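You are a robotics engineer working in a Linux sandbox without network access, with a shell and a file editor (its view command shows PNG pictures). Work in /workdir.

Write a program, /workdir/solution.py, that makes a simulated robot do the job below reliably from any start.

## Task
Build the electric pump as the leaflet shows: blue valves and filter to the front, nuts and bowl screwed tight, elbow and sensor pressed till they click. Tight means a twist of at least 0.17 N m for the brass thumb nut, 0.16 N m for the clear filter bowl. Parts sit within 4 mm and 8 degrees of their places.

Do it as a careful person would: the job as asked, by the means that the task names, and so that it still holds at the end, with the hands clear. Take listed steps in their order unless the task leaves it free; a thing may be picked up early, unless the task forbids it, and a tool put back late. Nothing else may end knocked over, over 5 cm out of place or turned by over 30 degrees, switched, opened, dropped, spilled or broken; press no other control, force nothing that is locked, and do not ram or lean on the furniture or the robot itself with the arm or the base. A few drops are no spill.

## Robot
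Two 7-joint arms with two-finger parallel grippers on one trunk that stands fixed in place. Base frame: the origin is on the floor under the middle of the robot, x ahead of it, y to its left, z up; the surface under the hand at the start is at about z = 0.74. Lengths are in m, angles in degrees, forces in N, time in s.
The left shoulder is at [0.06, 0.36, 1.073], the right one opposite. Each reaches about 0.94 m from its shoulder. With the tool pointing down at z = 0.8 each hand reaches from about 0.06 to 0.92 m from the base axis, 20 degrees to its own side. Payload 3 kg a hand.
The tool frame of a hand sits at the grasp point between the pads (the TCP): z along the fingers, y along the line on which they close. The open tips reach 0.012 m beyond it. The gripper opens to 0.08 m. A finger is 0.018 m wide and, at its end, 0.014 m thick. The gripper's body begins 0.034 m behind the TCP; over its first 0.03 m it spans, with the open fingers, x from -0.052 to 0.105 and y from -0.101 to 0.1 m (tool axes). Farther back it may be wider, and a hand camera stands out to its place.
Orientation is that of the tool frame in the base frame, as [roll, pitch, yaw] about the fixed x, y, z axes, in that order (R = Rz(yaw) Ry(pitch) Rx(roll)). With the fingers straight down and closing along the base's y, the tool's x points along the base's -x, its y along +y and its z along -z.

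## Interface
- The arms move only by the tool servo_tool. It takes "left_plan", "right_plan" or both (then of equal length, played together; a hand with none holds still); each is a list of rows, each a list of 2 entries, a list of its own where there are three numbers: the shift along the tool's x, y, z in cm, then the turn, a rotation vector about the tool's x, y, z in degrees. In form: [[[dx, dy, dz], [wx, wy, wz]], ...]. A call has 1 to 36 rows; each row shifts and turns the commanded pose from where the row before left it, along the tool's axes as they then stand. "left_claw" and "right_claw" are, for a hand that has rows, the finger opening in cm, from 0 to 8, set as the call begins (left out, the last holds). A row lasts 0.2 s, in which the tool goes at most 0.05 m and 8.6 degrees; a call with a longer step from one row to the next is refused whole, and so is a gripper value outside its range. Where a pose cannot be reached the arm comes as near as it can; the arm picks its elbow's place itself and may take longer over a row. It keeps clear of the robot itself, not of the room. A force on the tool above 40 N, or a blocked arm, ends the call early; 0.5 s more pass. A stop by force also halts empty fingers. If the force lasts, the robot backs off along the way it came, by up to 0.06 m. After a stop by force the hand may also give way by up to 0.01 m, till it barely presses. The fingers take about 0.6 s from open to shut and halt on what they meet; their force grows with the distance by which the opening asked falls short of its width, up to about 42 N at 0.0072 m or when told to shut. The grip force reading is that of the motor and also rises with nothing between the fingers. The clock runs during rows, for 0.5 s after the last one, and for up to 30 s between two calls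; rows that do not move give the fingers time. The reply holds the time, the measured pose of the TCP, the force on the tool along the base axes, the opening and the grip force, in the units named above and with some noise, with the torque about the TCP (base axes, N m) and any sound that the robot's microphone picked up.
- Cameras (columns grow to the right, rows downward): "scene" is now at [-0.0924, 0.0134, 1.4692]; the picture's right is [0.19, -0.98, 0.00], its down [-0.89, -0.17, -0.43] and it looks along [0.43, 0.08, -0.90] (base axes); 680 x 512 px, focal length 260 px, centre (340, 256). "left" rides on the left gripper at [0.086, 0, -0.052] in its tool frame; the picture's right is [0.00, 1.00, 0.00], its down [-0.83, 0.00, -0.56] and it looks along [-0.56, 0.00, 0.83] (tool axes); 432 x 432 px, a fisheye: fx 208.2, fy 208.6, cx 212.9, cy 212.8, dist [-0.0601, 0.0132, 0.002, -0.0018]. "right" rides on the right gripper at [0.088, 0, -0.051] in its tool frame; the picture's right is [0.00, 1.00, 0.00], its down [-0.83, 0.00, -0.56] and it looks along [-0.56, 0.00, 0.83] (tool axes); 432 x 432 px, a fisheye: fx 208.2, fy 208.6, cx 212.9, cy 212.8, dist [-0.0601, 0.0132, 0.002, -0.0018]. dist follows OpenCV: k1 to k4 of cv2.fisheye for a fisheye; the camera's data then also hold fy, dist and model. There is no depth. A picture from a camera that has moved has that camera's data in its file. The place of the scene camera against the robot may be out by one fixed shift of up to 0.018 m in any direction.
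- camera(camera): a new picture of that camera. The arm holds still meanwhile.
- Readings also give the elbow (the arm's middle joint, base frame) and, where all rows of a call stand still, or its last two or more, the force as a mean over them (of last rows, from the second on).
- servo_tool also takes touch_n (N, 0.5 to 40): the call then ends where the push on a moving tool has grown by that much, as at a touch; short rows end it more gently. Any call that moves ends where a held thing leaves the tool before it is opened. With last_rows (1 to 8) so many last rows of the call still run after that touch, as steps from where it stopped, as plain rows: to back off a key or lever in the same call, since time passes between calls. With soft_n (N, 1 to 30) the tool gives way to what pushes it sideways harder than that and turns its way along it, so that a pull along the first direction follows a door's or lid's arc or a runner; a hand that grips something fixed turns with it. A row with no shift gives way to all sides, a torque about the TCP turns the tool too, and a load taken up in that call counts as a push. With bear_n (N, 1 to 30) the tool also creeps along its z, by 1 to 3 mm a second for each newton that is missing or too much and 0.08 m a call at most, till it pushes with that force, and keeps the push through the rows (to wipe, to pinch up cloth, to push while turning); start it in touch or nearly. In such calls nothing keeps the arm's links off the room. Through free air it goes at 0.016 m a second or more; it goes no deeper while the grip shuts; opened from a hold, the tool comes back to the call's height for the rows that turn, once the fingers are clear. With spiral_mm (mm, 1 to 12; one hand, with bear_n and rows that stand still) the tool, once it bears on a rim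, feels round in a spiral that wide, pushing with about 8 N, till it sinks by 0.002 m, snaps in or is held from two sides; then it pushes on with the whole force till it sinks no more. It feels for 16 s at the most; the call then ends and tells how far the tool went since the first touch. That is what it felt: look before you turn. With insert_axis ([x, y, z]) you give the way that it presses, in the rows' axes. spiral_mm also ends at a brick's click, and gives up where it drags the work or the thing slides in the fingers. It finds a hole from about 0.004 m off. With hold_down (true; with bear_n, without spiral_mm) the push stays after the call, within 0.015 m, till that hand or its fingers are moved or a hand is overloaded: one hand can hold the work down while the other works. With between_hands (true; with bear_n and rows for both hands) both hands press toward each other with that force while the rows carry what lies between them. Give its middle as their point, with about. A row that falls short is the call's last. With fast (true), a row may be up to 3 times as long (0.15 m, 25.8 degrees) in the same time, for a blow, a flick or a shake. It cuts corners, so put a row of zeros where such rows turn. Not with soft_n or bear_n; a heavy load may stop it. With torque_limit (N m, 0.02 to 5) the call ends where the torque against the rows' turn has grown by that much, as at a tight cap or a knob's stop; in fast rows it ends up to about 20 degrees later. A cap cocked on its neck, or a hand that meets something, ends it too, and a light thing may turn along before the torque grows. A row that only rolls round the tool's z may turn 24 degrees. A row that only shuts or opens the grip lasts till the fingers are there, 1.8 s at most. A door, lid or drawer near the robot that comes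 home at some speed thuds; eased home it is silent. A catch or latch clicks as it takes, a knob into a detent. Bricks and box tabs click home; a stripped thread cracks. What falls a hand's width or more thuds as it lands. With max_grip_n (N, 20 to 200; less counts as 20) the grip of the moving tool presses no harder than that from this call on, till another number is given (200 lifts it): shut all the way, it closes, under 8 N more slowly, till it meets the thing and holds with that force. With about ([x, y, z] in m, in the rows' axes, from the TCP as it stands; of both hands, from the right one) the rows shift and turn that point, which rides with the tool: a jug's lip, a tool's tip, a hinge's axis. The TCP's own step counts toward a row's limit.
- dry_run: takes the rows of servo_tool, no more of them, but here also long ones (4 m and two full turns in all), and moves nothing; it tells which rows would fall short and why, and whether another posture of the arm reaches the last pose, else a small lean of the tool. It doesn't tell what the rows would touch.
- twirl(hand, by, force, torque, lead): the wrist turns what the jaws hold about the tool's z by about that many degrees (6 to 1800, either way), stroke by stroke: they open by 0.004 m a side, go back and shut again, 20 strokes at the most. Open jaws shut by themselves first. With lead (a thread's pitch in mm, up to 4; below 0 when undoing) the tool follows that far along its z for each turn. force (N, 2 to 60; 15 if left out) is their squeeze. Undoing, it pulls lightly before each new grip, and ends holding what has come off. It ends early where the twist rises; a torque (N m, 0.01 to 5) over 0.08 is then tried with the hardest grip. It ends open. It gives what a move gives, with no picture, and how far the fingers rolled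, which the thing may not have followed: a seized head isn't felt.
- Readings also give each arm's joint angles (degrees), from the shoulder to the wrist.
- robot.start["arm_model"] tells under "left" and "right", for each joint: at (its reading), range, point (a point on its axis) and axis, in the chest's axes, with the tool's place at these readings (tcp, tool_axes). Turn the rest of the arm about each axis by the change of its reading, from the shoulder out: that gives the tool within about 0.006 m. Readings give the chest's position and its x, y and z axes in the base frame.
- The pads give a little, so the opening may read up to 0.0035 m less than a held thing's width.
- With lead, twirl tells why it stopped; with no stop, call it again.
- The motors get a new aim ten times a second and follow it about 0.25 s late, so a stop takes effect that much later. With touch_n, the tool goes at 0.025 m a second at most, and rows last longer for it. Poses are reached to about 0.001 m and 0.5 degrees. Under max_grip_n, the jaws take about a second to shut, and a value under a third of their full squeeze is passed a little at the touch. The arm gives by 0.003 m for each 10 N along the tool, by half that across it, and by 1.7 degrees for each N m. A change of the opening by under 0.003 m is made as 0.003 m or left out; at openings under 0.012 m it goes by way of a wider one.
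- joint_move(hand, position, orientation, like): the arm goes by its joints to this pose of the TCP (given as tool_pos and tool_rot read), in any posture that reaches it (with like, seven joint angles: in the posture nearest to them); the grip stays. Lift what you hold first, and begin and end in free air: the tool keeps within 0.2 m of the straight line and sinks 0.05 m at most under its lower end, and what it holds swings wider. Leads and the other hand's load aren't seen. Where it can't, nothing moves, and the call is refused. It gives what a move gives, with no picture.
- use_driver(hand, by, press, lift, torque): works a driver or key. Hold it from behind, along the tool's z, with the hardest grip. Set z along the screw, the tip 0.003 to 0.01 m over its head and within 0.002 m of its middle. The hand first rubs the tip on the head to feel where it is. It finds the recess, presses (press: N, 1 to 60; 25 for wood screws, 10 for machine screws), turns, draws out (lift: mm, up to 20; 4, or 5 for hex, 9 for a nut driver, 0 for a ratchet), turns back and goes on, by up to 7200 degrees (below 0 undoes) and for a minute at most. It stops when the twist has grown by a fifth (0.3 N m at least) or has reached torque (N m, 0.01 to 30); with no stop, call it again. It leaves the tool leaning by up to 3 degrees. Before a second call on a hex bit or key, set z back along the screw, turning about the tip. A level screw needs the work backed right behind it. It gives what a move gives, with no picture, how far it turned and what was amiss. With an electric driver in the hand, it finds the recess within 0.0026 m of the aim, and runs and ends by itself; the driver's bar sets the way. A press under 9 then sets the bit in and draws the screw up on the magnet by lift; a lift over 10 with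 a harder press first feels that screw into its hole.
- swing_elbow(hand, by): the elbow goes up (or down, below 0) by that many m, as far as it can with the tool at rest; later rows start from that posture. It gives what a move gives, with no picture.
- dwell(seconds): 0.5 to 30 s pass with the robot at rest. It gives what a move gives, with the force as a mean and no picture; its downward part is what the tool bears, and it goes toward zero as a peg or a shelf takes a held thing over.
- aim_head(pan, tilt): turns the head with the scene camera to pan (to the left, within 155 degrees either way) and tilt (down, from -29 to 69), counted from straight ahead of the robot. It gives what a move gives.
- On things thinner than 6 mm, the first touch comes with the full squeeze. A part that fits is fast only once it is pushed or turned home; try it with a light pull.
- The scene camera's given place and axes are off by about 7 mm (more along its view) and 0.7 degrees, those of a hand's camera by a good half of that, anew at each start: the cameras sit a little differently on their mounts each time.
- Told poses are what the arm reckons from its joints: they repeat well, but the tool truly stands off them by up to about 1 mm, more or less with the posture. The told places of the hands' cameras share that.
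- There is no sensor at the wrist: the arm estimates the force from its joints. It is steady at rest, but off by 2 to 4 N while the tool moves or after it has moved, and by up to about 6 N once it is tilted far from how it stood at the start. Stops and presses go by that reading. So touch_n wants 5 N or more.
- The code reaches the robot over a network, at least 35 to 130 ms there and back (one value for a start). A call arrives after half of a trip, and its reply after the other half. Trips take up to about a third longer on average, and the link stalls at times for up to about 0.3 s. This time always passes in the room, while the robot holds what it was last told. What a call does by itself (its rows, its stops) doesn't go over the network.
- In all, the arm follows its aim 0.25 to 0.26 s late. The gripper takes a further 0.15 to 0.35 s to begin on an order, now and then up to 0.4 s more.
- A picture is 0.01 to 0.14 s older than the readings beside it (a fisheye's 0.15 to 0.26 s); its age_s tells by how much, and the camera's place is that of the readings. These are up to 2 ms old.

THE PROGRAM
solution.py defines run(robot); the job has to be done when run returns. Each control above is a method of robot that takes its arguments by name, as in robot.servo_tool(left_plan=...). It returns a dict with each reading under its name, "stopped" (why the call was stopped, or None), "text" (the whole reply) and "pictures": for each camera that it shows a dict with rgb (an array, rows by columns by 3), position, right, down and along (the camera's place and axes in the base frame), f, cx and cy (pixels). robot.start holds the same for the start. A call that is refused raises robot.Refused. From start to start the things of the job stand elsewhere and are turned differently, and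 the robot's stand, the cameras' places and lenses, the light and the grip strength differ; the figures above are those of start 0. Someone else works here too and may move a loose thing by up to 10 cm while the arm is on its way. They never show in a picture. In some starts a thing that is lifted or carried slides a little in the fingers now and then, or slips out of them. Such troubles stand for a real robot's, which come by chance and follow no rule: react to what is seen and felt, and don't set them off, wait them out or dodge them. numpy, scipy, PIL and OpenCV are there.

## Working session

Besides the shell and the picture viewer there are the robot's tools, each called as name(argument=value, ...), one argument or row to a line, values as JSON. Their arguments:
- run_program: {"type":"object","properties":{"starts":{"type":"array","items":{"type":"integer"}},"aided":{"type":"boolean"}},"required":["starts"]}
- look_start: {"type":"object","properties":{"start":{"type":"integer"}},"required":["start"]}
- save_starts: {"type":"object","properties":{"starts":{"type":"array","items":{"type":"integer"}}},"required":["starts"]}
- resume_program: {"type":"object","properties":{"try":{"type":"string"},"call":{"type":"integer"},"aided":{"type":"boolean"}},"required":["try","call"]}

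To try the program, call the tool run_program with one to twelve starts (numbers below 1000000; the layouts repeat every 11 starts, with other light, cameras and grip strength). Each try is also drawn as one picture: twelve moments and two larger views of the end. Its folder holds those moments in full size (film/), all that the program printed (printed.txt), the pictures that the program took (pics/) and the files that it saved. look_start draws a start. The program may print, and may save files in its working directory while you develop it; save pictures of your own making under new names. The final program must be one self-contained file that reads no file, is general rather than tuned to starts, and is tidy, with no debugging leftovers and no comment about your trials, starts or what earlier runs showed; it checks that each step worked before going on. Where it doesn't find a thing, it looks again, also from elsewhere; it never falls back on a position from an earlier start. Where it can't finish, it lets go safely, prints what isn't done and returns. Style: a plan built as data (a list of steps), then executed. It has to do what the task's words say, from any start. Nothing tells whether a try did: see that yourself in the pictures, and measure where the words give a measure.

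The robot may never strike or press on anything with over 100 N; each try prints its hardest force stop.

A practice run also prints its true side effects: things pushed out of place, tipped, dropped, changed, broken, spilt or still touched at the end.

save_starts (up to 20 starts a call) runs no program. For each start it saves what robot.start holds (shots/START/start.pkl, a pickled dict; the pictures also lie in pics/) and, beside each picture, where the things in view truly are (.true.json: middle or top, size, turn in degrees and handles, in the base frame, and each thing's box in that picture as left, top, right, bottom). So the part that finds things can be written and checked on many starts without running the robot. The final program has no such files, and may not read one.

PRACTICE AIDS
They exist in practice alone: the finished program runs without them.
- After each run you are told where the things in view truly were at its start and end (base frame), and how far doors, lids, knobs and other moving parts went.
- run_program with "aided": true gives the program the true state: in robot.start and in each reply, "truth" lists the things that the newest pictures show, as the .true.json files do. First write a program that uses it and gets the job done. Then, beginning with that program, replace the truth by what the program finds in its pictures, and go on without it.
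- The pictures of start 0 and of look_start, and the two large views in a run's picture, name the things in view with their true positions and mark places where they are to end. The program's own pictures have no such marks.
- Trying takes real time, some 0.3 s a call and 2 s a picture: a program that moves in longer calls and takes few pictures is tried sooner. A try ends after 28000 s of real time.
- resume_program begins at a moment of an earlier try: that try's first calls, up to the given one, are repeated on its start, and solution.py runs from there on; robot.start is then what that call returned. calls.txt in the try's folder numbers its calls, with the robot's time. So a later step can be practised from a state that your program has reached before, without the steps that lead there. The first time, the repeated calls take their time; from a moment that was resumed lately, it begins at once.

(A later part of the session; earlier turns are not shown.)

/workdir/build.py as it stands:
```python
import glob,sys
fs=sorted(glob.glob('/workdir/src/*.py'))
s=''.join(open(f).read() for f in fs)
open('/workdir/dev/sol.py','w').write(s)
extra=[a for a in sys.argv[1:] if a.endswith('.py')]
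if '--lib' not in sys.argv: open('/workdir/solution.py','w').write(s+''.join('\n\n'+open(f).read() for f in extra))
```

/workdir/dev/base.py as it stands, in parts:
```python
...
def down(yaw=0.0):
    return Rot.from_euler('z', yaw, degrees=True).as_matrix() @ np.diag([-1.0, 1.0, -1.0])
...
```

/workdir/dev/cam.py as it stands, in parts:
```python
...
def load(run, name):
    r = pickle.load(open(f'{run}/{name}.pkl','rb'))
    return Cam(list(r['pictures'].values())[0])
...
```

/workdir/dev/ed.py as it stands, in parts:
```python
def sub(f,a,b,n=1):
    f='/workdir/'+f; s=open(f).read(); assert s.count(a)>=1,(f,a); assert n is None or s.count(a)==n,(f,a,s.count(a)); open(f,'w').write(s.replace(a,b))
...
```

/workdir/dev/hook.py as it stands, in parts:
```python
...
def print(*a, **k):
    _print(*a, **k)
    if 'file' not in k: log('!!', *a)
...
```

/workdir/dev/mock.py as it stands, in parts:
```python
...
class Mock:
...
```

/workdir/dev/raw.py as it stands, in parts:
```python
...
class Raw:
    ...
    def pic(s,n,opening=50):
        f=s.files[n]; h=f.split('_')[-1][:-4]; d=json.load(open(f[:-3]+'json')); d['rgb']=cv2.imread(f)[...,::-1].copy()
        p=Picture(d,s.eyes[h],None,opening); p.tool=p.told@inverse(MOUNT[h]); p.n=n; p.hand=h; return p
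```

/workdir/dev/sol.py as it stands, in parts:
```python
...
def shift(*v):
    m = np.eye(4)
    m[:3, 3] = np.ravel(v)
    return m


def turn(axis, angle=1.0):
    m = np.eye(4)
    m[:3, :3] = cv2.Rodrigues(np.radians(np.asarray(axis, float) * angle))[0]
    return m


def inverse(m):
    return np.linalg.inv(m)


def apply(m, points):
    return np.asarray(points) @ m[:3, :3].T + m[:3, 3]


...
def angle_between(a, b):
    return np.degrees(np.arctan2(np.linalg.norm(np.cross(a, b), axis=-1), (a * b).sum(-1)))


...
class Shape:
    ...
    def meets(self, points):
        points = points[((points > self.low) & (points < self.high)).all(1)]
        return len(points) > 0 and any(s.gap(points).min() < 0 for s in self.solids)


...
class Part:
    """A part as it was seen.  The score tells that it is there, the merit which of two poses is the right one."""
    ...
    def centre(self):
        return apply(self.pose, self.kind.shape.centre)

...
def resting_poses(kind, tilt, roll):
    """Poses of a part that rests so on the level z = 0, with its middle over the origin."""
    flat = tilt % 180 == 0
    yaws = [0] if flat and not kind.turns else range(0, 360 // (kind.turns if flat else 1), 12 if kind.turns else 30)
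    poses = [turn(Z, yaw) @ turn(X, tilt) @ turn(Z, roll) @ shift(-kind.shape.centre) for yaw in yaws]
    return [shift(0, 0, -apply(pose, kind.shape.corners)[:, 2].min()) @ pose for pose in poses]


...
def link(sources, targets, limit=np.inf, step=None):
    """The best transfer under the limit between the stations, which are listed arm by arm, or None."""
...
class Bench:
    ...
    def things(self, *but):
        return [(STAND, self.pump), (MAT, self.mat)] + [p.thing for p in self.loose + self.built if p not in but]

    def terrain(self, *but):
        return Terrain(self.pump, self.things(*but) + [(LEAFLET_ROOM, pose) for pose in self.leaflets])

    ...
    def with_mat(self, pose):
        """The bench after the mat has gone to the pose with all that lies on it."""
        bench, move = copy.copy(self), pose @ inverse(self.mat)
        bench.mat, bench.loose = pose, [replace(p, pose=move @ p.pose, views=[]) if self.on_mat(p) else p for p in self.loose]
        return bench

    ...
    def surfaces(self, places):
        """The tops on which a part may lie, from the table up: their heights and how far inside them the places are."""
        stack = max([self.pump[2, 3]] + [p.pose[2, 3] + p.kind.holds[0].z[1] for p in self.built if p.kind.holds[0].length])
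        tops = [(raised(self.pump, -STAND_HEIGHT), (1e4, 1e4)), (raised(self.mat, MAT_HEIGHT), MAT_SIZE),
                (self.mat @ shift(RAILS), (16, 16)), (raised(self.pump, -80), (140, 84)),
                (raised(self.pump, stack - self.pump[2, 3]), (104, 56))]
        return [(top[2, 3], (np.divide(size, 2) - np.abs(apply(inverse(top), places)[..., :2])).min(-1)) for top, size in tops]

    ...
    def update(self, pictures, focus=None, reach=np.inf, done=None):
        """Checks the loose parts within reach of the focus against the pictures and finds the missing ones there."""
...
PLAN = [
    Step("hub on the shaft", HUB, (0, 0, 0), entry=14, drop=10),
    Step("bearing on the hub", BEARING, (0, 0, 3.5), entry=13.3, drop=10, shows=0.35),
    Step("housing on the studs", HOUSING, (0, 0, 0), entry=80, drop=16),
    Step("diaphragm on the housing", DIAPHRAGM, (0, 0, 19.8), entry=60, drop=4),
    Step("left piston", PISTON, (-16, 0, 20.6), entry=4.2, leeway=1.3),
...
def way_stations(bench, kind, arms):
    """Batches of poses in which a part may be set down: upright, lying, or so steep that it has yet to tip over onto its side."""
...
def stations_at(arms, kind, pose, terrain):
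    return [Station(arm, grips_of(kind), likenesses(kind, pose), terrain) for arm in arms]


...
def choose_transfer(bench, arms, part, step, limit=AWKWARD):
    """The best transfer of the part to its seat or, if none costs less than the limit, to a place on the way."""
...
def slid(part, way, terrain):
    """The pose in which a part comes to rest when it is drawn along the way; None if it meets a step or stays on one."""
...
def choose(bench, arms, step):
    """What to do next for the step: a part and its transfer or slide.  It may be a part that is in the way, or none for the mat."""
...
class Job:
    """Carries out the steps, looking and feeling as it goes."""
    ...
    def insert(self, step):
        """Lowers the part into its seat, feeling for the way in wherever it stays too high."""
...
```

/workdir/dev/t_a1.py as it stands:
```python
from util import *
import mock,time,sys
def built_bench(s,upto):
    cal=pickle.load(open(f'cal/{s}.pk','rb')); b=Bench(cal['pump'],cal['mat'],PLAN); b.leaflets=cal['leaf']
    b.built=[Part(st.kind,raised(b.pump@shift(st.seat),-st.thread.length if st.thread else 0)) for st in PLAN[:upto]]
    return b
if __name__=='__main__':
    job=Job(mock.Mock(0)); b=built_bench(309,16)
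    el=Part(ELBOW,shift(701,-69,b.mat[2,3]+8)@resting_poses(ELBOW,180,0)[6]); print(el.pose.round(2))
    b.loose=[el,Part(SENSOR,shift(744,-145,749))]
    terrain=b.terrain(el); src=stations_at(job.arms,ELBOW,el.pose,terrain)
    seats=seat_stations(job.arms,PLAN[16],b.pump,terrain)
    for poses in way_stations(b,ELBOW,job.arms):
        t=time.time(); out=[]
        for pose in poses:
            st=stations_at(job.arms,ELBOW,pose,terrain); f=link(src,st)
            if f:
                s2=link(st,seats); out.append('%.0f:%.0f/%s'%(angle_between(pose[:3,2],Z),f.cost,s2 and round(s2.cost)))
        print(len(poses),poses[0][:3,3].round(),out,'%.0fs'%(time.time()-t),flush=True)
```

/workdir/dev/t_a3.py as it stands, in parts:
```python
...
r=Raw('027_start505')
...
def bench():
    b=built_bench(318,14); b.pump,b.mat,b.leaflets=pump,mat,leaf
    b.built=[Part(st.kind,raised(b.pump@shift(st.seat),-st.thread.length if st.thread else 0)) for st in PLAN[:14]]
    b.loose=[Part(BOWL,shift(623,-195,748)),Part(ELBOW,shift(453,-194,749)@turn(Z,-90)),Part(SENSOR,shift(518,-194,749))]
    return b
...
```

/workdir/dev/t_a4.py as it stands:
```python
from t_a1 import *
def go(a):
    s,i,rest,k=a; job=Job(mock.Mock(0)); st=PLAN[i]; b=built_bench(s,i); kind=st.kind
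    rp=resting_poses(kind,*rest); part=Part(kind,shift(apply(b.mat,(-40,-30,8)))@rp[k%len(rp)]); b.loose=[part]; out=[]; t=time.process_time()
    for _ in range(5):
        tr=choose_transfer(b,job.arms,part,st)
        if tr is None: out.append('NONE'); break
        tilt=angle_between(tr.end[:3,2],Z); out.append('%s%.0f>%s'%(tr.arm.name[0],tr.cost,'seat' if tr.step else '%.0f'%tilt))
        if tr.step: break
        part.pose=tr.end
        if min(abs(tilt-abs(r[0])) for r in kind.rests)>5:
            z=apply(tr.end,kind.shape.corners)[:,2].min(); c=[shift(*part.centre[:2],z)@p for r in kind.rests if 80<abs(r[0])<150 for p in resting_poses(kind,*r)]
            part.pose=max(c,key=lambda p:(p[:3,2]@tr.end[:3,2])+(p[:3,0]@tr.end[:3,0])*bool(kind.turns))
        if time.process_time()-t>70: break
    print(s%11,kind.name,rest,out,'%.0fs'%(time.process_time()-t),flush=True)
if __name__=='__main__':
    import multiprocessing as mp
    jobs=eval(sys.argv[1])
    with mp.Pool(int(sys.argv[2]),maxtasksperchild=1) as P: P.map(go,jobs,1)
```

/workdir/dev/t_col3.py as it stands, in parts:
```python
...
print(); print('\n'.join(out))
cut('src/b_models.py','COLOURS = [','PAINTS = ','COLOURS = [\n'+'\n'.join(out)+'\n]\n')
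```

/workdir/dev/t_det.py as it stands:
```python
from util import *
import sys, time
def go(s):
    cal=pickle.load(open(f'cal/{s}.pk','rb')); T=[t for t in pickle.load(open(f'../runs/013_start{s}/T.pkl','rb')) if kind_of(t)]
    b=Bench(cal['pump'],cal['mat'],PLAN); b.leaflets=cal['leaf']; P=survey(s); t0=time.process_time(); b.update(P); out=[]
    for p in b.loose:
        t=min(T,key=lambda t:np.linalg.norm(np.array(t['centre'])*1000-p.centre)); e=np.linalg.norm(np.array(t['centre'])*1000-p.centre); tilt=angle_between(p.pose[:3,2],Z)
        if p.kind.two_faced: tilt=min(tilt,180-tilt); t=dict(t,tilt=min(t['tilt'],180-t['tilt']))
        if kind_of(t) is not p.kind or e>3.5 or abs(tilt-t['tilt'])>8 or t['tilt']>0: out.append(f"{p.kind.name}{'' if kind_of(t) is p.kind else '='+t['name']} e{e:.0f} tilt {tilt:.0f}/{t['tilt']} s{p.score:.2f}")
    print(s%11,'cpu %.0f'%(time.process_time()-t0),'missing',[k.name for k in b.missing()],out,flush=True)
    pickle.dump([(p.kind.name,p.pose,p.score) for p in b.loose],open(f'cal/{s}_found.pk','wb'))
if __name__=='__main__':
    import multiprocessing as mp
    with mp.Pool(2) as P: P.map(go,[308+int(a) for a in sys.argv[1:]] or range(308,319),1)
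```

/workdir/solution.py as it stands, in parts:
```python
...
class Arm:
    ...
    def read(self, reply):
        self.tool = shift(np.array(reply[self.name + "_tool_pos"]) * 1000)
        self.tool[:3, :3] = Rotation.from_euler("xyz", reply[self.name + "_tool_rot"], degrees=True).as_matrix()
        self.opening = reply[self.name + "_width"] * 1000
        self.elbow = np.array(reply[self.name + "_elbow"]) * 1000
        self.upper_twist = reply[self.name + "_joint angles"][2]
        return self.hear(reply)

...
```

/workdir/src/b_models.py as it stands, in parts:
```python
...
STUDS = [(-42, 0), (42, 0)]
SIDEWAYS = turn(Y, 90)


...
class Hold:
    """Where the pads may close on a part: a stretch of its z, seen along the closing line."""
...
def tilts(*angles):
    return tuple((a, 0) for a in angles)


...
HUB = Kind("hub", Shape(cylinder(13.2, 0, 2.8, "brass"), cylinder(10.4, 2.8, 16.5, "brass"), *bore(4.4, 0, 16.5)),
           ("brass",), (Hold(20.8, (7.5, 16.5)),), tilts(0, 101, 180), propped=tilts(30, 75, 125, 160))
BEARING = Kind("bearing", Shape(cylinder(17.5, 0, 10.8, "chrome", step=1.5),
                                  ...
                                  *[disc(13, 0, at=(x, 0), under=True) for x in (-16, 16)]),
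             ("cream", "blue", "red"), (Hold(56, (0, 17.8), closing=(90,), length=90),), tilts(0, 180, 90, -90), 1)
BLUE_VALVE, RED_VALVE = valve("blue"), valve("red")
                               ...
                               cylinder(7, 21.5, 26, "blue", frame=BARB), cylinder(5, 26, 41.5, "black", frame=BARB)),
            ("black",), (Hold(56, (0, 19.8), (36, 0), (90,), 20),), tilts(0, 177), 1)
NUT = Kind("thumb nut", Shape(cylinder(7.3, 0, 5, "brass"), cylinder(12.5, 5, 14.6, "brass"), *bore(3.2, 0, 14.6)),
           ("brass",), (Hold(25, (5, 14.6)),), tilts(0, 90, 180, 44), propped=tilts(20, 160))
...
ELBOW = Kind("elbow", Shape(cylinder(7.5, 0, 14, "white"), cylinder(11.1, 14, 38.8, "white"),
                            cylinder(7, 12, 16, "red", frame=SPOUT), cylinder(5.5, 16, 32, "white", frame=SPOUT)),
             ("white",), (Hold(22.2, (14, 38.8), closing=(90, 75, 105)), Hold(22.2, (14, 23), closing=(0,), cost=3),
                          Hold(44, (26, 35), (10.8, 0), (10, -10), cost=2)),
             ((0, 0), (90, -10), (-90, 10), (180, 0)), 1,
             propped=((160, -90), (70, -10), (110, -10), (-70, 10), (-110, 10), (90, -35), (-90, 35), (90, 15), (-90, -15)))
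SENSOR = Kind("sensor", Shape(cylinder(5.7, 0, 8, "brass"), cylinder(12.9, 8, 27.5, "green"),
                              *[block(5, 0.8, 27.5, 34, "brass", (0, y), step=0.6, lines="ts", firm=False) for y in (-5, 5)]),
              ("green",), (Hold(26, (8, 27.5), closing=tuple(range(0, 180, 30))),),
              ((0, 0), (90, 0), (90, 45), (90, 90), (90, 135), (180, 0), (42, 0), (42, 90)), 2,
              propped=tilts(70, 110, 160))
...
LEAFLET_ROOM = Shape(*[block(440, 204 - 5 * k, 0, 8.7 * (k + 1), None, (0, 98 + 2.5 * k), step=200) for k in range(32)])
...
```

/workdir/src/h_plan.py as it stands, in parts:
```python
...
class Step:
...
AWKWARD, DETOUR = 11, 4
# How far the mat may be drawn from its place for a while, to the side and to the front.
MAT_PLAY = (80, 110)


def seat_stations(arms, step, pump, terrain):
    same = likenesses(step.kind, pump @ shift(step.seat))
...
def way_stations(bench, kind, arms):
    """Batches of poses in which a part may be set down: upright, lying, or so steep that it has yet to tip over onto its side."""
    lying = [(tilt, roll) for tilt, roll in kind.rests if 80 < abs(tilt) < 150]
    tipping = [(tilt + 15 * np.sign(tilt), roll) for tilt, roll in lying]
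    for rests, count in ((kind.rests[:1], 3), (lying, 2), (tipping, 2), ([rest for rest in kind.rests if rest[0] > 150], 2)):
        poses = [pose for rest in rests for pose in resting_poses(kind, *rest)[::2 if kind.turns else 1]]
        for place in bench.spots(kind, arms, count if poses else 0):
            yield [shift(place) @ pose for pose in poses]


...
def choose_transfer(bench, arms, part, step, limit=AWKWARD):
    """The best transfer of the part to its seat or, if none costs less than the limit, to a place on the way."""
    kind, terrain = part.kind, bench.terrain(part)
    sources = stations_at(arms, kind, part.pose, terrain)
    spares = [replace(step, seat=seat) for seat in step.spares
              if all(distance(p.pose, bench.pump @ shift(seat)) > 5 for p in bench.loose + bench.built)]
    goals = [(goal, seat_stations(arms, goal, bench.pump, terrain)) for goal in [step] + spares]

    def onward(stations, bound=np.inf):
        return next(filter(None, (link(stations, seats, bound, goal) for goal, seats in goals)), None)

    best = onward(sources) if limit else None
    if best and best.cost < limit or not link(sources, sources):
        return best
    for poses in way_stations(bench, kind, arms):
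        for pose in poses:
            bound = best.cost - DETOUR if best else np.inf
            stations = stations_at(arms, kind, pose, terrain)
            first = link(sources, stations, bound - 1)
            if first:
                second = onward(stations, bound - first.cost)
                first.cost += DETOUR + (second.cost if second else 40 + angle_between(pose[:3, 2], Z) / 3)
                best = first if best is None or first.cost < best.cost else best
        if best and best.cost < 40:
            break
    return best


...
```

```bash
cd /workdir; export OMP_NUM_THREADS=1 OPENBLAS_NUM_THREADS=1; cat /tmp/a4.txt | tail -1; python3 - <<'E'
import sys; sys.path.insert(0,'dev')
from ed import sub
sub('src/b_models.py','''("brass",), (Hold(20.8, (7.5, 16.5)),), tilts(0, 101, 180), propped=tilts(30, 75, 125, 160))''','''("brass",), (Hold(20.8, (7.5, 16.5)), Hold(26.4, (0, 2.8), cost=15)), tilts(0, 101, 180), propped=tilts(30, 75, 125, 160))''')
sub('src/b_models.py','''length=90),), tilts(0, 180, 90, -90), 1)''','''length=90),), tilts(0, 180, 90, -90) + ON_END, 1)''')
sub('src/b_models.py','''(90,), 20),), tilts(0, 177), 1)''','''(90,), 20),), tilts(0, 177) + ON_END, 1)''')
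sub('src/b_models.py','''SIDEWAYS = turn(Y, 90)
''','''SIDEWAYS, ON_END = turn(Y, 90), ((90, 90), (90, -90))
''')
E
python3 build.py --lib; cd dev; (timeout 300 python3 t_a4.py "[(309,0,(180,0),0),(309,6,(180,0),3),(309,11,(177,0),3)]" 1 > /tmp/a4.txt 2>&1 &) ; cat > t_a7.py <<'E'
from t_a3 import *
import mock
job=Job(mock.Mock(0)); b=bench(); b.update([r.pic(n) for n in (428,430,432,434)],np.array((450,300,900.)),450)
t=time.process_time(); part,m=choose(b,job.arms,PLAN[14]); print(part and part.kind.name,type(m).__name__,m and (m.arm.name,m.cost,getattr(m,'way',None),getattr(m,'step',None) is not None),time.process_time()-t)
if isinstance(m,Transfer): print([angle_between((p@m.grip)[:3,2],-Z) for p in (m.start,m.end)])
from t_a1 import *
b=built_bench(309,16); el=Part(ELBOW,shift(701,-69,b.mat[2,3]+8)@turn(Z,0)@resting_poses(ELBOW,180,0)[0]); b.loose=[el,Part(SENSOR,shift(744,-145,749))]
for pos,k in (((701,-69),0),((701,-69),6),((690,14),0),((653,66),9)):
    el.pose=shift(*pos,b.mat[2,3]+8)@resting_poses(ELBOW,180,0)[k]; t=time.process_time(); m=choose_transfer(b,job.arms,el,PLAN[16])
    print(pos,k,m.arm.name,round(m.cost),'tilt',angle_between(m.end[:3,2],Z).round(),m.width,[angle_between((p@m.grip)[:3,2],-Z).round() for p in (m.start,m.end)],'%.0fs'%(time.process_time()-t),flush=True)
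E
timeout 300 python3 t_a7.py; cat /tmp/a4.txt
```

```text
1 pump head (177, 0) ['l105>177', 'l105>177', 'l105>177', 'l105>177', 'l105>177'] 15s
filter Transfer ('right', np.float64(12.958567503924648), None, True) 4.159867359
[np.float64(10.000000000000002), np.float64(80.0)]
(701, -69) 0 right 92 tilt 105.0 44.0 [np.float64(30.0), np.float64(45.0)] 22s
(701, -69) 6 right 92 tilt 105.0 44.0 [np.float64(30.0), np.float64(45.0)] 14s
(690, 14) 0 right 91 tilt 105.0 44.0 [np.float64(50.0), np.float64(25.0)] 13s
(653, 66) 9 left 93 tilt 105.0 44.0 [np.float64(50.0), np.float64(25.0)] 15s
1 hub (180, 0) ['l45>116', 'r13>seat'] 25s
1 valve plate (180, 0) ['l26>90', 'r13>seat'] 6s
1 pump head (177, 0) ['l23>90', 'l8>seat'] 7s
```

```bash
cd /workdir/dev; export OMP_NUM_THREADS=1 OPENBLAS_NUM_THREADS=1; cat > t_a8.py <<'E'
from t_a1 import *
import signal
def go(seed):
    rng=np.random.default_rng(seed); s=308+int(rng.integers(11)); i=int(rng.choice([0,1,4,7,9,12,14,15,16,17])); st=PLAN[i]; kind=st.kind
    job=Job(mock.Mock(0)); b=built_bench(s,i); rest=kind.rests[int(rng.integers(min(3,len(kind.rests))))]; rp=resting_poses(kind,*rest); T=b.terrain()
    while True:
        xy=rng.uniform((-130,-130),(130,130)); c=apply(b.pump,(*xy,0)); ins=[(h,d) for h,d in b.surfaces(c)][:4]; h=max(h for h,d in ins if d>0)
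        pose=shift(*c[:2],h)@rp[int(rng.integers(len(rp)))]; sk=apply(pose,kind.shape.skin[:,:3])
        if not any(sh.meets(apply(inverse(p),sk+Z*.5)) for sh,p in b.things()+[(LEAFLET_ROOM,l) for l in b.leaflets]): break
    part=Part(kind,pose); b.loose=[part]; out=[]; t=time.process_time()
    def alarm(*a): raise TimeoutError
    signal.signal(signal.SIGALRM,alarm); signal.alarm(75)
    try:
      for _ in range(5):
        p,tr=choose(b,job.arms,st)
        if tr is None: out.append('NONE'); break
        if isinstance(tr,Slide):
            out.append('%sslide%.0f/%.0f'%('mat'*(p is None),tr.cost,np.linalg.norm(tr.way)))
            if p is None: b=b.with_mat(shift(tr.way)@b.mat); part=b.loose[0]
            else:
                q=slid(part,tr.way,b.terrain(part)); part.pose=shift(tr.way)@part.pose if q is None else q
            continue
        tilt=angle_between(tr.end[:3,2],Z); out.append('%s%.0f(%.0f,%.0f)>%s'%(tr.arm.name[0],tr.cost,*[angle_between((p@tr.grip)[:3,2],-Z) for p in (tr.start,tr.end)],'seat' if tr.step else '%.0f'%tilt))
        if tr.step: break
        part.pose=tr.end
        if min(abs(tilt-abs(r[0])) for r in kind.rests)>5:
            z=apply(tr.end,kind.shape.corners)[:,2].min(); c=[shift(*part.centre[:2],z)@p for r in kind.rests if 80<abs(r[0])<150 for p in resting_poses(kind,*r)]
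            part.pose=max(c,key=lambda p:(p[:3,2]@tr.end[:3,2])+(p[:3,0]@tr.end[:3,0])*bool(kind.turns))
    except TimeoutError: out.append('TIME')
    print(seed,'L%d'%(s%11),kind.name,rest,xy.round(),'h%.0f'%(h-b.pump[2,3]+101),' '.join(out),'%.0fs'%(time.process_time()-t),flush=True)
if __name__=='__main__':
    import multiprocessing as mp
    with mp.Pool(2,maxtasksperchild=1) as P: P.map(go,eval(sys.argv[1]),1)
E
timeout 420 python3 t_a8.py "range(60)"
```

```text
1 L5 thumb nut (180, 0) [-49. -20.] h21 NONE 3s
0 L9 filter (90, 0) [-119. -126.] h0 r10(30,60)>seat 4s
2 L9 piston (0, 0) [  82. -106.] h0 l5(0,0)>seat 4s
4 L7 sensor (90, 45) [ 11. 105.] h0 NONE 10s
3 L8 hub (0, 0) [-106.  -17.] h0 r8(40,40)>seat 28s
5 L7 elbow (0, 0) [  4. -56.] h0 NONE 22s
6 L4 thumb nut (90, 0) [-34. -33.] h21 NONE 7s
7 L10 filter (90, 0) [ 72. -71.] h0 l10(40,50)>seat 3s
8 L7 red valve (0, 0) [ 96. -28.] h0 r7(20,20)>seat 4s
10 L8 sensor (0, 0) [ 85. -91.] h0 l6(10,10)>seat 7s
11 L1 bearing (90, 0) [  26. -123.] h0 r11(40,50)>seat 12s
12 L6 piston (180, 0) [-81. -83.] h0 l31(30,45)>105 l14(20,70)>seat 10s
9 L4 elbow (-90, 10) [27. 72.] h0 TIME 73s
13 L9 elbow (-90, 10) [ 81. -62.] h0 l88(14,14)>90 r82(10,10)>90 l29(0,0)>90 r20(70,20)>seat 62s
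15 L10 filter (90, 0) [ -40. -118.] h0 r10(40,50)>seat 4s
14 L1 elbow (90, -10) [53. 94.] h0 l87(10,10)>90 l25(20,70)>0 l3(0,0)>seat 32s
17 L8 elbow (0, 0) [29. 61.] h0 l6(30,30)>seat 10s
18 L9 red valve (0, 0) [ -57. -108.] h0 l3(0,0)>seat 4s
19 L6 blue valve (101, 0) [ -59. -114.] h0 l37(41,41)>101 r17(11,90)>seat 6s
16 L5 thumb nut (180, 0) [-106.  -39.] h0 l91(30,45)>105 r76(0,0)>90 r76(0,0)>90 r76(0,0)>90 r76(0,0)>90 61s
20 L9 piston (0, 0) [-98.   6.] h0 TIME 73s
21 L3 bowl (90, 0) [  55. -107.] h0 slide5/20 r16(50,40)>0 r1(0,0)>seat 49s
23 L0 filter (0, 0) [ -97. -100.] h0 r1(0,0)>seat 6s
24 L4 red valve (180, 0) [  97. -108.] h0 r38(50,29)>101 r16(11,90)>seat 9s
25 L5 bearing (90, 0) [-129.  -80.] h0 r10(30,60)>seat 13s
26 L9 blue valve (101, 0) [-112.   55.] h0 NONE 11s
27 L0 filter (0, 0) [-98. -46.] h0 r3(10,10)>seat 6s
28 L7 elbow (0, 0) [  69. -122.] h0 r3(0,0)>seat 9s
22 L8 red valve (101, 0) [-107.   40.] h0 TIME 73s
30 L1 piston (180, 0) [-106.   24.] h0 slide7/20 l37(30,45)>105 l14(10,80)>seat 33s
31 L6 sensor (90, 0) [45. -7.] h21 NONE 9s
29 L10 hub (101, 0) [  5. -61.] h0 TIME 71s
33 L9 blue valve (101, 0) [ 23. -37.] h21 NONE 3s
34 L0 hub (0, 0) [-67.  39.] h21 NONE 10s
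32 L9 bearing (90, 0) [ 49. 123.] h0 r29(22,20)>90 r11(40,50)>seat 38s
36 L4 bearing (0, 0) [48.  3.] h21 NONE 10s
```

```bash
cd /workdir; export OMP_NUM_THREADS=1 OPENBLAS_NUM_THREADS=1; python3 - <<'E'
import sys; sys.path.insert(0,'dev')
from ed import sub
sub('src/h_plan.py','''    """Batches of poses in which a part may be set down: upright, lying, or so steep that it has yet to tip over onto its side."""
    lying = [(tilt, roll) for tilt, roll in kind.rests if 80 < abs(tilt) < 150]
    tipping = [(tilt + 15 * np.sign(tilt), roll) for tilt, roll in lying]
    for rests, count in ((kind.rests[:1], 3), (lying, 2), (tipping, 2), ([rest for rest in kind.rests if rest[0] > 150], 2)):
''','''    """Batches of poses in which a part may be set down: upright, lying, a little short of either, or upside down."""
    lying = [(tilt, roll) for tilt, roll in kind.rests if 80 < abs(tilt) < 150]
    tipping = [(rest + TIPPING * np.sign(tilt), roll) for tilt, roll in lying for rest in (0, tilt)]
    for rests, count in ((kind.rests[:1], 3), (lying, 2), (tipping, 2), ([rest for rest in kind.rests if rest[0] > 150], 2)):
''')
sub('src/h_plan.py','''MAT_PLAY = (80, 110)
''','''MAT_PLAY = (80, 110)
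# The angle by which a part may be left to tip into its rest, where the hand cannot lean so far.
TIPPING = 15
''')
for f in ('dev/t_a8.py','dev/t_a4.py'):
    sub(f,"for r in kind.rests if 80<abs(r[0])<150 for p in","for r in kind.rests if abs(r[0])<150 for p in")
E
python3 build.py --lib; cd dev; timeout 200 python3 t_a8.py "[16,14,13,19]";  timeout 100 python3 t_a4.py "[(309,16,(180,0),6),(309,12,(180,0),0)]" 2
```

```text
14 L1 elbow (90, -10) [53. 94.] h0 l26(10,65)>15 l2(0,0)>seat 26s
16 L5 thumb nut (180, 0) [-106.  -39.] h0 l91(30,45)>105 r76(0,0)>90 r76(0,0)>90 TIME 73s
19 L6 blue valve (101, 0) [ -59. -114.] h0 l37(41,41)>101 r17(11,90)>seat 5s
13 L9 elbow (-90, 10) [ 81. -62.] h0 l88(14,14)>90 r82(10,10)>90 l29(0,0)>90 TIME 74s
1 thumb nut (180, 0) ['l90>105', 'l26>15', 'l5>seat'] 33s
1 elbow (180, 0) ['r91>90', 'r22>0', 'l1>seat'] 40s
```

```bash
cd /workdir/dev; export OMP_NUM_THREADS=1 OPENBLAS_NUM_THREADS=1; timeout 330 python3 t_det.py 1 2 3 6 7 10; python3 - <<'E'
import pickle,numpy as np
for s in (309,310,311,314,315,318):
    a=pickle.load(open(f'/tmp/cal_bak/{s}_found.pk','rb')); b=pickle.load(open(f'cal/{s}_found.pk','rb'))
    for n,p,sc in b:
        m=min([x for x in a if x[0]==n],key=lambda x:np.linalg.norm(x[1][:3,3]-p[:3,3]))
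        d=np.linalg.norm(m[1][:3,3]-p[:3,3]); ang=np.degrees(np.arccos(np.clip(m[1][:3,2]@p[:3,2],-1,1)))
        if d>2 or ang>8 or n in('filter',) or abs(sc-m[2])>.05: print(s%11,n,round(d,1),round(ang),round(m[2],2),round(sc,2))
E
cp /tmp/cal_bak/*_found.pk cal/
```

```text
2 cpu 73 missing [] []
1 cpu 96 missing [] ['filter e4 tilt 0/0 s0.72']
3 cpu 58 missing [] ['piston e4 tilt 0/13 s0.67', 'bowl e4 tilt 4/0 s0.66', 'blue valve e7 tilt 0/101 s0.65']
6 cpu 66 missing [] ['red valve e2 tilt 101/101 s0.62']
7 cpu 77 missing [] ['sensor=white hose elbow e65 tilt 0/0 s0.62']
10 cpu 71 missing [] ['diaphragm e4 tilt 0/0 s0.85', 'piston e6 tilt 0/0 s0.79']
1 filter 0.0 0 0.75 0.72
2 filter 0.0 0 0.71 0.68
3 filter 0.0 0 0.64 0.62
6 filter 0.0 0 0.73 0.7
7 filter 0.0 0 0.66 0.65
10 filter 0.0 0 0.63 0.58
```

```bash
cd /workdir/dev; export OMP_NUM_THREADS=1 OPENBLAS_NUM_THREADS=1; cat > t_a9.py <<'E'
from t_a1 import *
def go(s):
    job=Job(mock.Mock(0)); b=built_bench(s,12); T=b.terrain(); W=list(way_stations(b,NUT,job.arms)); print([(len(w),apply(inverse(b.pump),w[0][:3,3]).round()) for w in W])
    up=[stations_at(job.arms,NUT,w[0],T) for w in W[:3]]; tip=[stations_at(job.arms,NUT,p,T) for p in W[5][:12]]
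    for w in W[3:5]:
        out=[]; t=time.process_time()
        for p in w:
            st=stations_at(job.arms,NUT,p,T); l=[link(st,u) for u in up]; l2=[link(st,u) for u in tip]
            out.append('%s/%s'%(min([round(x.cost) for x in l if x],default='-'),min([round(x.cost) for x in l2 if x],default='-')))
        print(s%11,out,'%.0fs'%(time.process_time()-t),flush=True)
import multiprocessing as mp
with mp.Pool(2) as P: P.map(go,[313,310])
E
timeout 200 python3 t_a9.py
```

```text
[(1, array([  64., -116., -101.])), (1, array([ -32., -128., -101.])), (1, array([-104., -116., -101.])), (12, array([  57., -116.,  -89.])), (12, array([ -39., -128.,  -89.])), (24, array([  62., -116.,  -99.])), (24, array([ -34., -128.,  -99.])), (1, array([  64., -116.,  -86.])), (1, array([ -32., -128.,  -86.]))]
5 ['-/11', '-/-', '-/-', '-/-', '-/-', '-/-', '-/-', '-/-', '13/10', '13/10', '-/9', '-/10'] 2s
[(1, array([  40., -128., -101.])), (1, array([ -32., -128., -101.])), (1, array([172.,  -8., -93.])), (12, array([  33., -128.,  -89.])), (12, array([ -39., -128.,  -89.])), (24, array([  38., -128.,  -99.])), (24, array([ -34., -128.,  -99.])), (1, array([  40., -128.,  -86.])), (1, array([ -32., -128.,  -86.]))]
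2 ['21/10', '-/-', '-/-', '-/-', '-/-', '-/-', '-/-', '18/14', '13/10', '13/9', '-/10', '20/10'] 2s
5 ['-/-', '-/-', '-/-', '-/-', '-/-', '-/-', '-/11', '14/9', '13/10', '12/9', '13/10', '-/10'] 2s
2 ['-/-', '-/-', '-/-', '-/-', '-/-', '-/-', '-/10', '20/9', '13/9', '13/8', '-/10', '19/10'] 2s
```

```bash
cd /workdir; export OMP_NUM_THREADS=1 OPENBLAS_NUM_THREADS=1; python3 - <<'E'
import sys; sys.path.insert(0,'dev')
from ed import sub
sub('src/h_plan.py','''    best = onward(sources) if limit else None
''','''    def outlook(stations, tilt):
        """A guess at what is yet to come from a place from which no seat is reached at once."""
        return 40 + tilt / 3 - 15 * (tilt > 80 and any(link(stations, upright) for upright in uprights[:3]))

    best, uprights = onward(sources) if limit else None, []
''')
sub('src/h_plan.py','''            bound = best.cost - DETOUR if best else np.inf
            stations = stations_at(arms, kind, pose, terrain)
''','''            bound, tilt = best.cost - DETOUR if best else np.inf, angle_between(pose[:3, 2], Z)
            stations = stations_at(arms, kind, pose, terrain)
            if tilt < 1 and len(uprights) < 3:
                uprights.append(stations)
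''')
sub('src/h_plan.py','for upright in uprights[:3]))','for upright in uprights))')
sub('src/h_plan.py','''(second.cost if second else 40 + angle_between(pose[:3, 2], Z) / 3)''','''(second.cost if second else outlook(stations, tilt))''')
E
python3 build.py --lib; cd dev; sed -i 's/signal.alarm(75)/signal.alarm(130)/' t_a8.py; timeout 280 python3 t_a8.py "[16,13]"; timeout 200 python3 t_plan.py 9 6
```

```text
16 L5 thumb nut (180, 0) [-106.  -39.] h0 l91(30,45)>105 r61(0,0)>90 r22(40,50)>0 l5(0,0)>seat 36s
13 L9 elbow (-90, 10) [ 81. -62.] h0 l73(14,14)>90 l20(30,60)>0 l1(0,0)>seat 36s
/workdir/dev/sol.py:1122: UserWarning: Gimbal lock detected. Setting third angle to zero since it is not possible to uniquely determine all angles.
  return self.read(self.robot.servo_tool(**options))
```

```bash
cd /workdir/dev; export OMP_NUM_THREADS=1 OPENBLAS_NUM_THREADS=1; pkill -f t_plan.py; V=1 timeout 280 python3 t_plan.py 9 10 2>&1 | grep -v "^10 [a-z]* .*\[" | cut -c1-260 | tail -24; cd ..; sed -n '/^def way_stations/,/^def slid/p' src/h_plan.py
```

```text
9 hub on the shaft 9 ['hubR3(0,0)'] 
9 bearing on the hub 22 ['hubR3(0,0)', 'diaR20(0,0)>[  28. -116.]', 'beaR14(40,40)'] 
9 housing on the studs 10 ['beaR14(40,40)', 'cpu22', 'houL7(10,10)'] 
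9 diaphragm on the housing 2 ['cpu22', 'houL7(10,10)', 'diaL9(0,0)'] 
9 left piston 8 ['houL7(10,10)', 'diaL9(0,0)', 'pisL5(0,0)'] 
9 right piston 4 ['diaL9(0,0)', 'pisL5(0,0)', 'pisR5(10,10)'] 
10 cpu 129 t 678.1 hubL2(0,0) beaR5(0,0) cpu14 houL10(20,20) cpu11 diaR5(10,10) pisR5(10,10) pisL8(20,20) plaR3(0,0) valL4(0,0) valL4(0,0) valL4(0,0) valR5(10,10) heaL4(10,10) nutL5(0,0) nutL5(0,0) filL1(0,0) bowR2(0,0) elbL1(0,0) cpu10 senL3(0,0) cpu11
9 valve plate, blue rings to the front 124 ['SLIDE valve plate left [ -6. -15.] c9 lean 4', 'SLIDE valve plate left [-14. -14.] c8 lean 5', 'plaL13(10,10)'] 
9 left red valve 9 ['plaL13(10,10)', 'cpu124', 'valL4(0,0)'] 
/workdir/dev/sol.py:1122: UserWarning: Gimbal lock detected. Setting third angle to zero since it is not possible to uniquely determine all angles.
  return self.read(self.robot.servo_tool(**options))
9 right red valve 10 ['valR24(1,1)>[  44. -109.]', 'valR16(11,90)>[-16. -12.]', 'valL4(0,0)'] 
9 left blue valve 7 ['valL4(0,0)', 'cpu10', 'valL4(0,0)'] 
9 right blue valve 7 ['cpu10', 'valL4(0,0)', 'valL5(10,10)'] 
9 pump head, filter socket to the front 5 ['valL4(0,0)', 'valL5(10,10)', 'heaL2(0,0)'] 
9 left thumb nut 4 ['valL5(10,10)', 'heaL2(0,0)', 'nutL5(0,0)'] 
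9 right thumb nut 2 ['heaL2(0,0)', 'nutL5(0,0)', 'nutR5(0,0)'] 
9 filter in its socket 6 ['nutL5(0,0)', 'nutR5(0,0)', 'filR1(0,0)'] 
9 bowl over the filter 3 ['nutR5(0,0)', 'filR1(0,0)', 'bowR1(0,0)'] 
9 elbow in the rear port 10 ['filR1(0,0)', 'bowR1(0,0)', 'elbL4(20,20)'] 
9 sensor in the middle port 10 ['bowR1(0,0)', 'elbL4(20,20)', 'senR4(10,10)'] 
9 cpu 250 t 814.4 hubR3(0,0) diaR20(0,0)>[  28. -116.] beaR14(40,40) cpu22 houL7(10,10) diaL9(0,0) pisL5(0,0) pisR5(10,10) SLIDE valve plate left [ -6. -15.] c9 lean 4 SLIDE valve plate left [-14. -14.] c8 lean 5 plaL13(10,10) cpu124 valL4(0,0) valR24(1,1)>[  
def way_stations(bench, kind, arms):
    """Batches of poses in which a part may be set down: upright, lying, a little short of either, or upside down."""
    lying = [(tilt, roll) for tilt, roll in kind.rests if 80 < abs(tilt) < 150]
    tipping = [(rest + TIPPING * np.sign(tilt), roll) for tilt, roll in lying for rest in (0, tilt)]
    for rests, count in ((kind.rests[:1], 3), (lying, 2), (tipping, 2), ([rest for rest in kind.rests if rest[0] > 150], 2)):
        poses = [pose for rest in rests for pose in resting_poses(kind, *rest)[::2 if kind.turns else 1]]
        for place in bench.spots(kind, arms, count if poses else 0):
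            yield [shift(place) @ pose for pose in poses]


def stations_at(arms, kind, pose, terrain):
    return [Station(arm, grips_of(kind), likenesses(kind, pose), terrain) for arm in arms]


def taking_cost(arms, kind, pose, terrain):
    stations = stations_at(arms, kind, pose, terrain)
    transfer = link(stations, stations)
    return transfer.cost / 2 if transfer else np.inf


def choose_transfer(bench, arms, part, step, limit=AWKWARD):
    """The best transfer of the part to its seat or, if none costs less than the limit, to a place on the way."""
    kind, terrain = part.kind, bench.terrain(part)
    sources = stations_at(arms, kind, part.pose, terrain)
    spares = [replace(step, seat=seat) for seat in step.spares
              if all(distance(p.pose, bench.pump @ shift(seat)) > 5 for p in bench.loose + bench.built)]
    goals = [(goal, seat_stations(arms, goal, bench.pump, terrain)) for goal in [step] + spares]

    def onward(stations, bound=np.inf):
        return next(filter(None, (link(stations, seats, bound, goal) for goal, seats in goals)), None)

    def outlook(stations, tilt):
        """A guess at what is yet to come from a place from which no seat is reached at once."""
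        return 40 + tilt / 3 - 15 * (tilt > 80 and any(link(stations, upright) for upright in uprights))

    best, uprights = onward(sources) if limit else None, []
    if best and best.cost < limit or not link(sources, sources):
        return best
    for poses in way_stations(bench, kind, arms):
        for pose in poses:
            bound, tilt = best.cost - DETOUR if best else np.inf, angle_between(pose[:3, 2], Z)
            stations = stations_at(arms, kind, pose, terrain)
            if tilt < 1 and len(uprights) < 3:
                uprights.append(stations)
            first = link(sources, stations, bound - 1)
            if first:
                second = onward(stations, bound - first.cost)
                first.cost += DETOUR + (second.cost if second else outlook(stations, tilt))
                best = first if best is None or first.cost < best.cost else best
        if best and best.cost < 40:
            break
    return best


def slid(part, way, terrain):
```

```bash
cd /workdir; python3 build.py; python3 -c "import ast;ast.parse(open('solution.py').read())"; grep -n " $" solution.py | head -3; awk 'length>135' solution.py | wc -l; diff /tmp/solution_027.py solution.py | grep -c '^[<>]'; cp solution.py /tmp/solution_028.py; rm -rf /tmp/src_028; cp -r src /tmp/src_028; pkill -f t_plan
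```

```text
5
38
```

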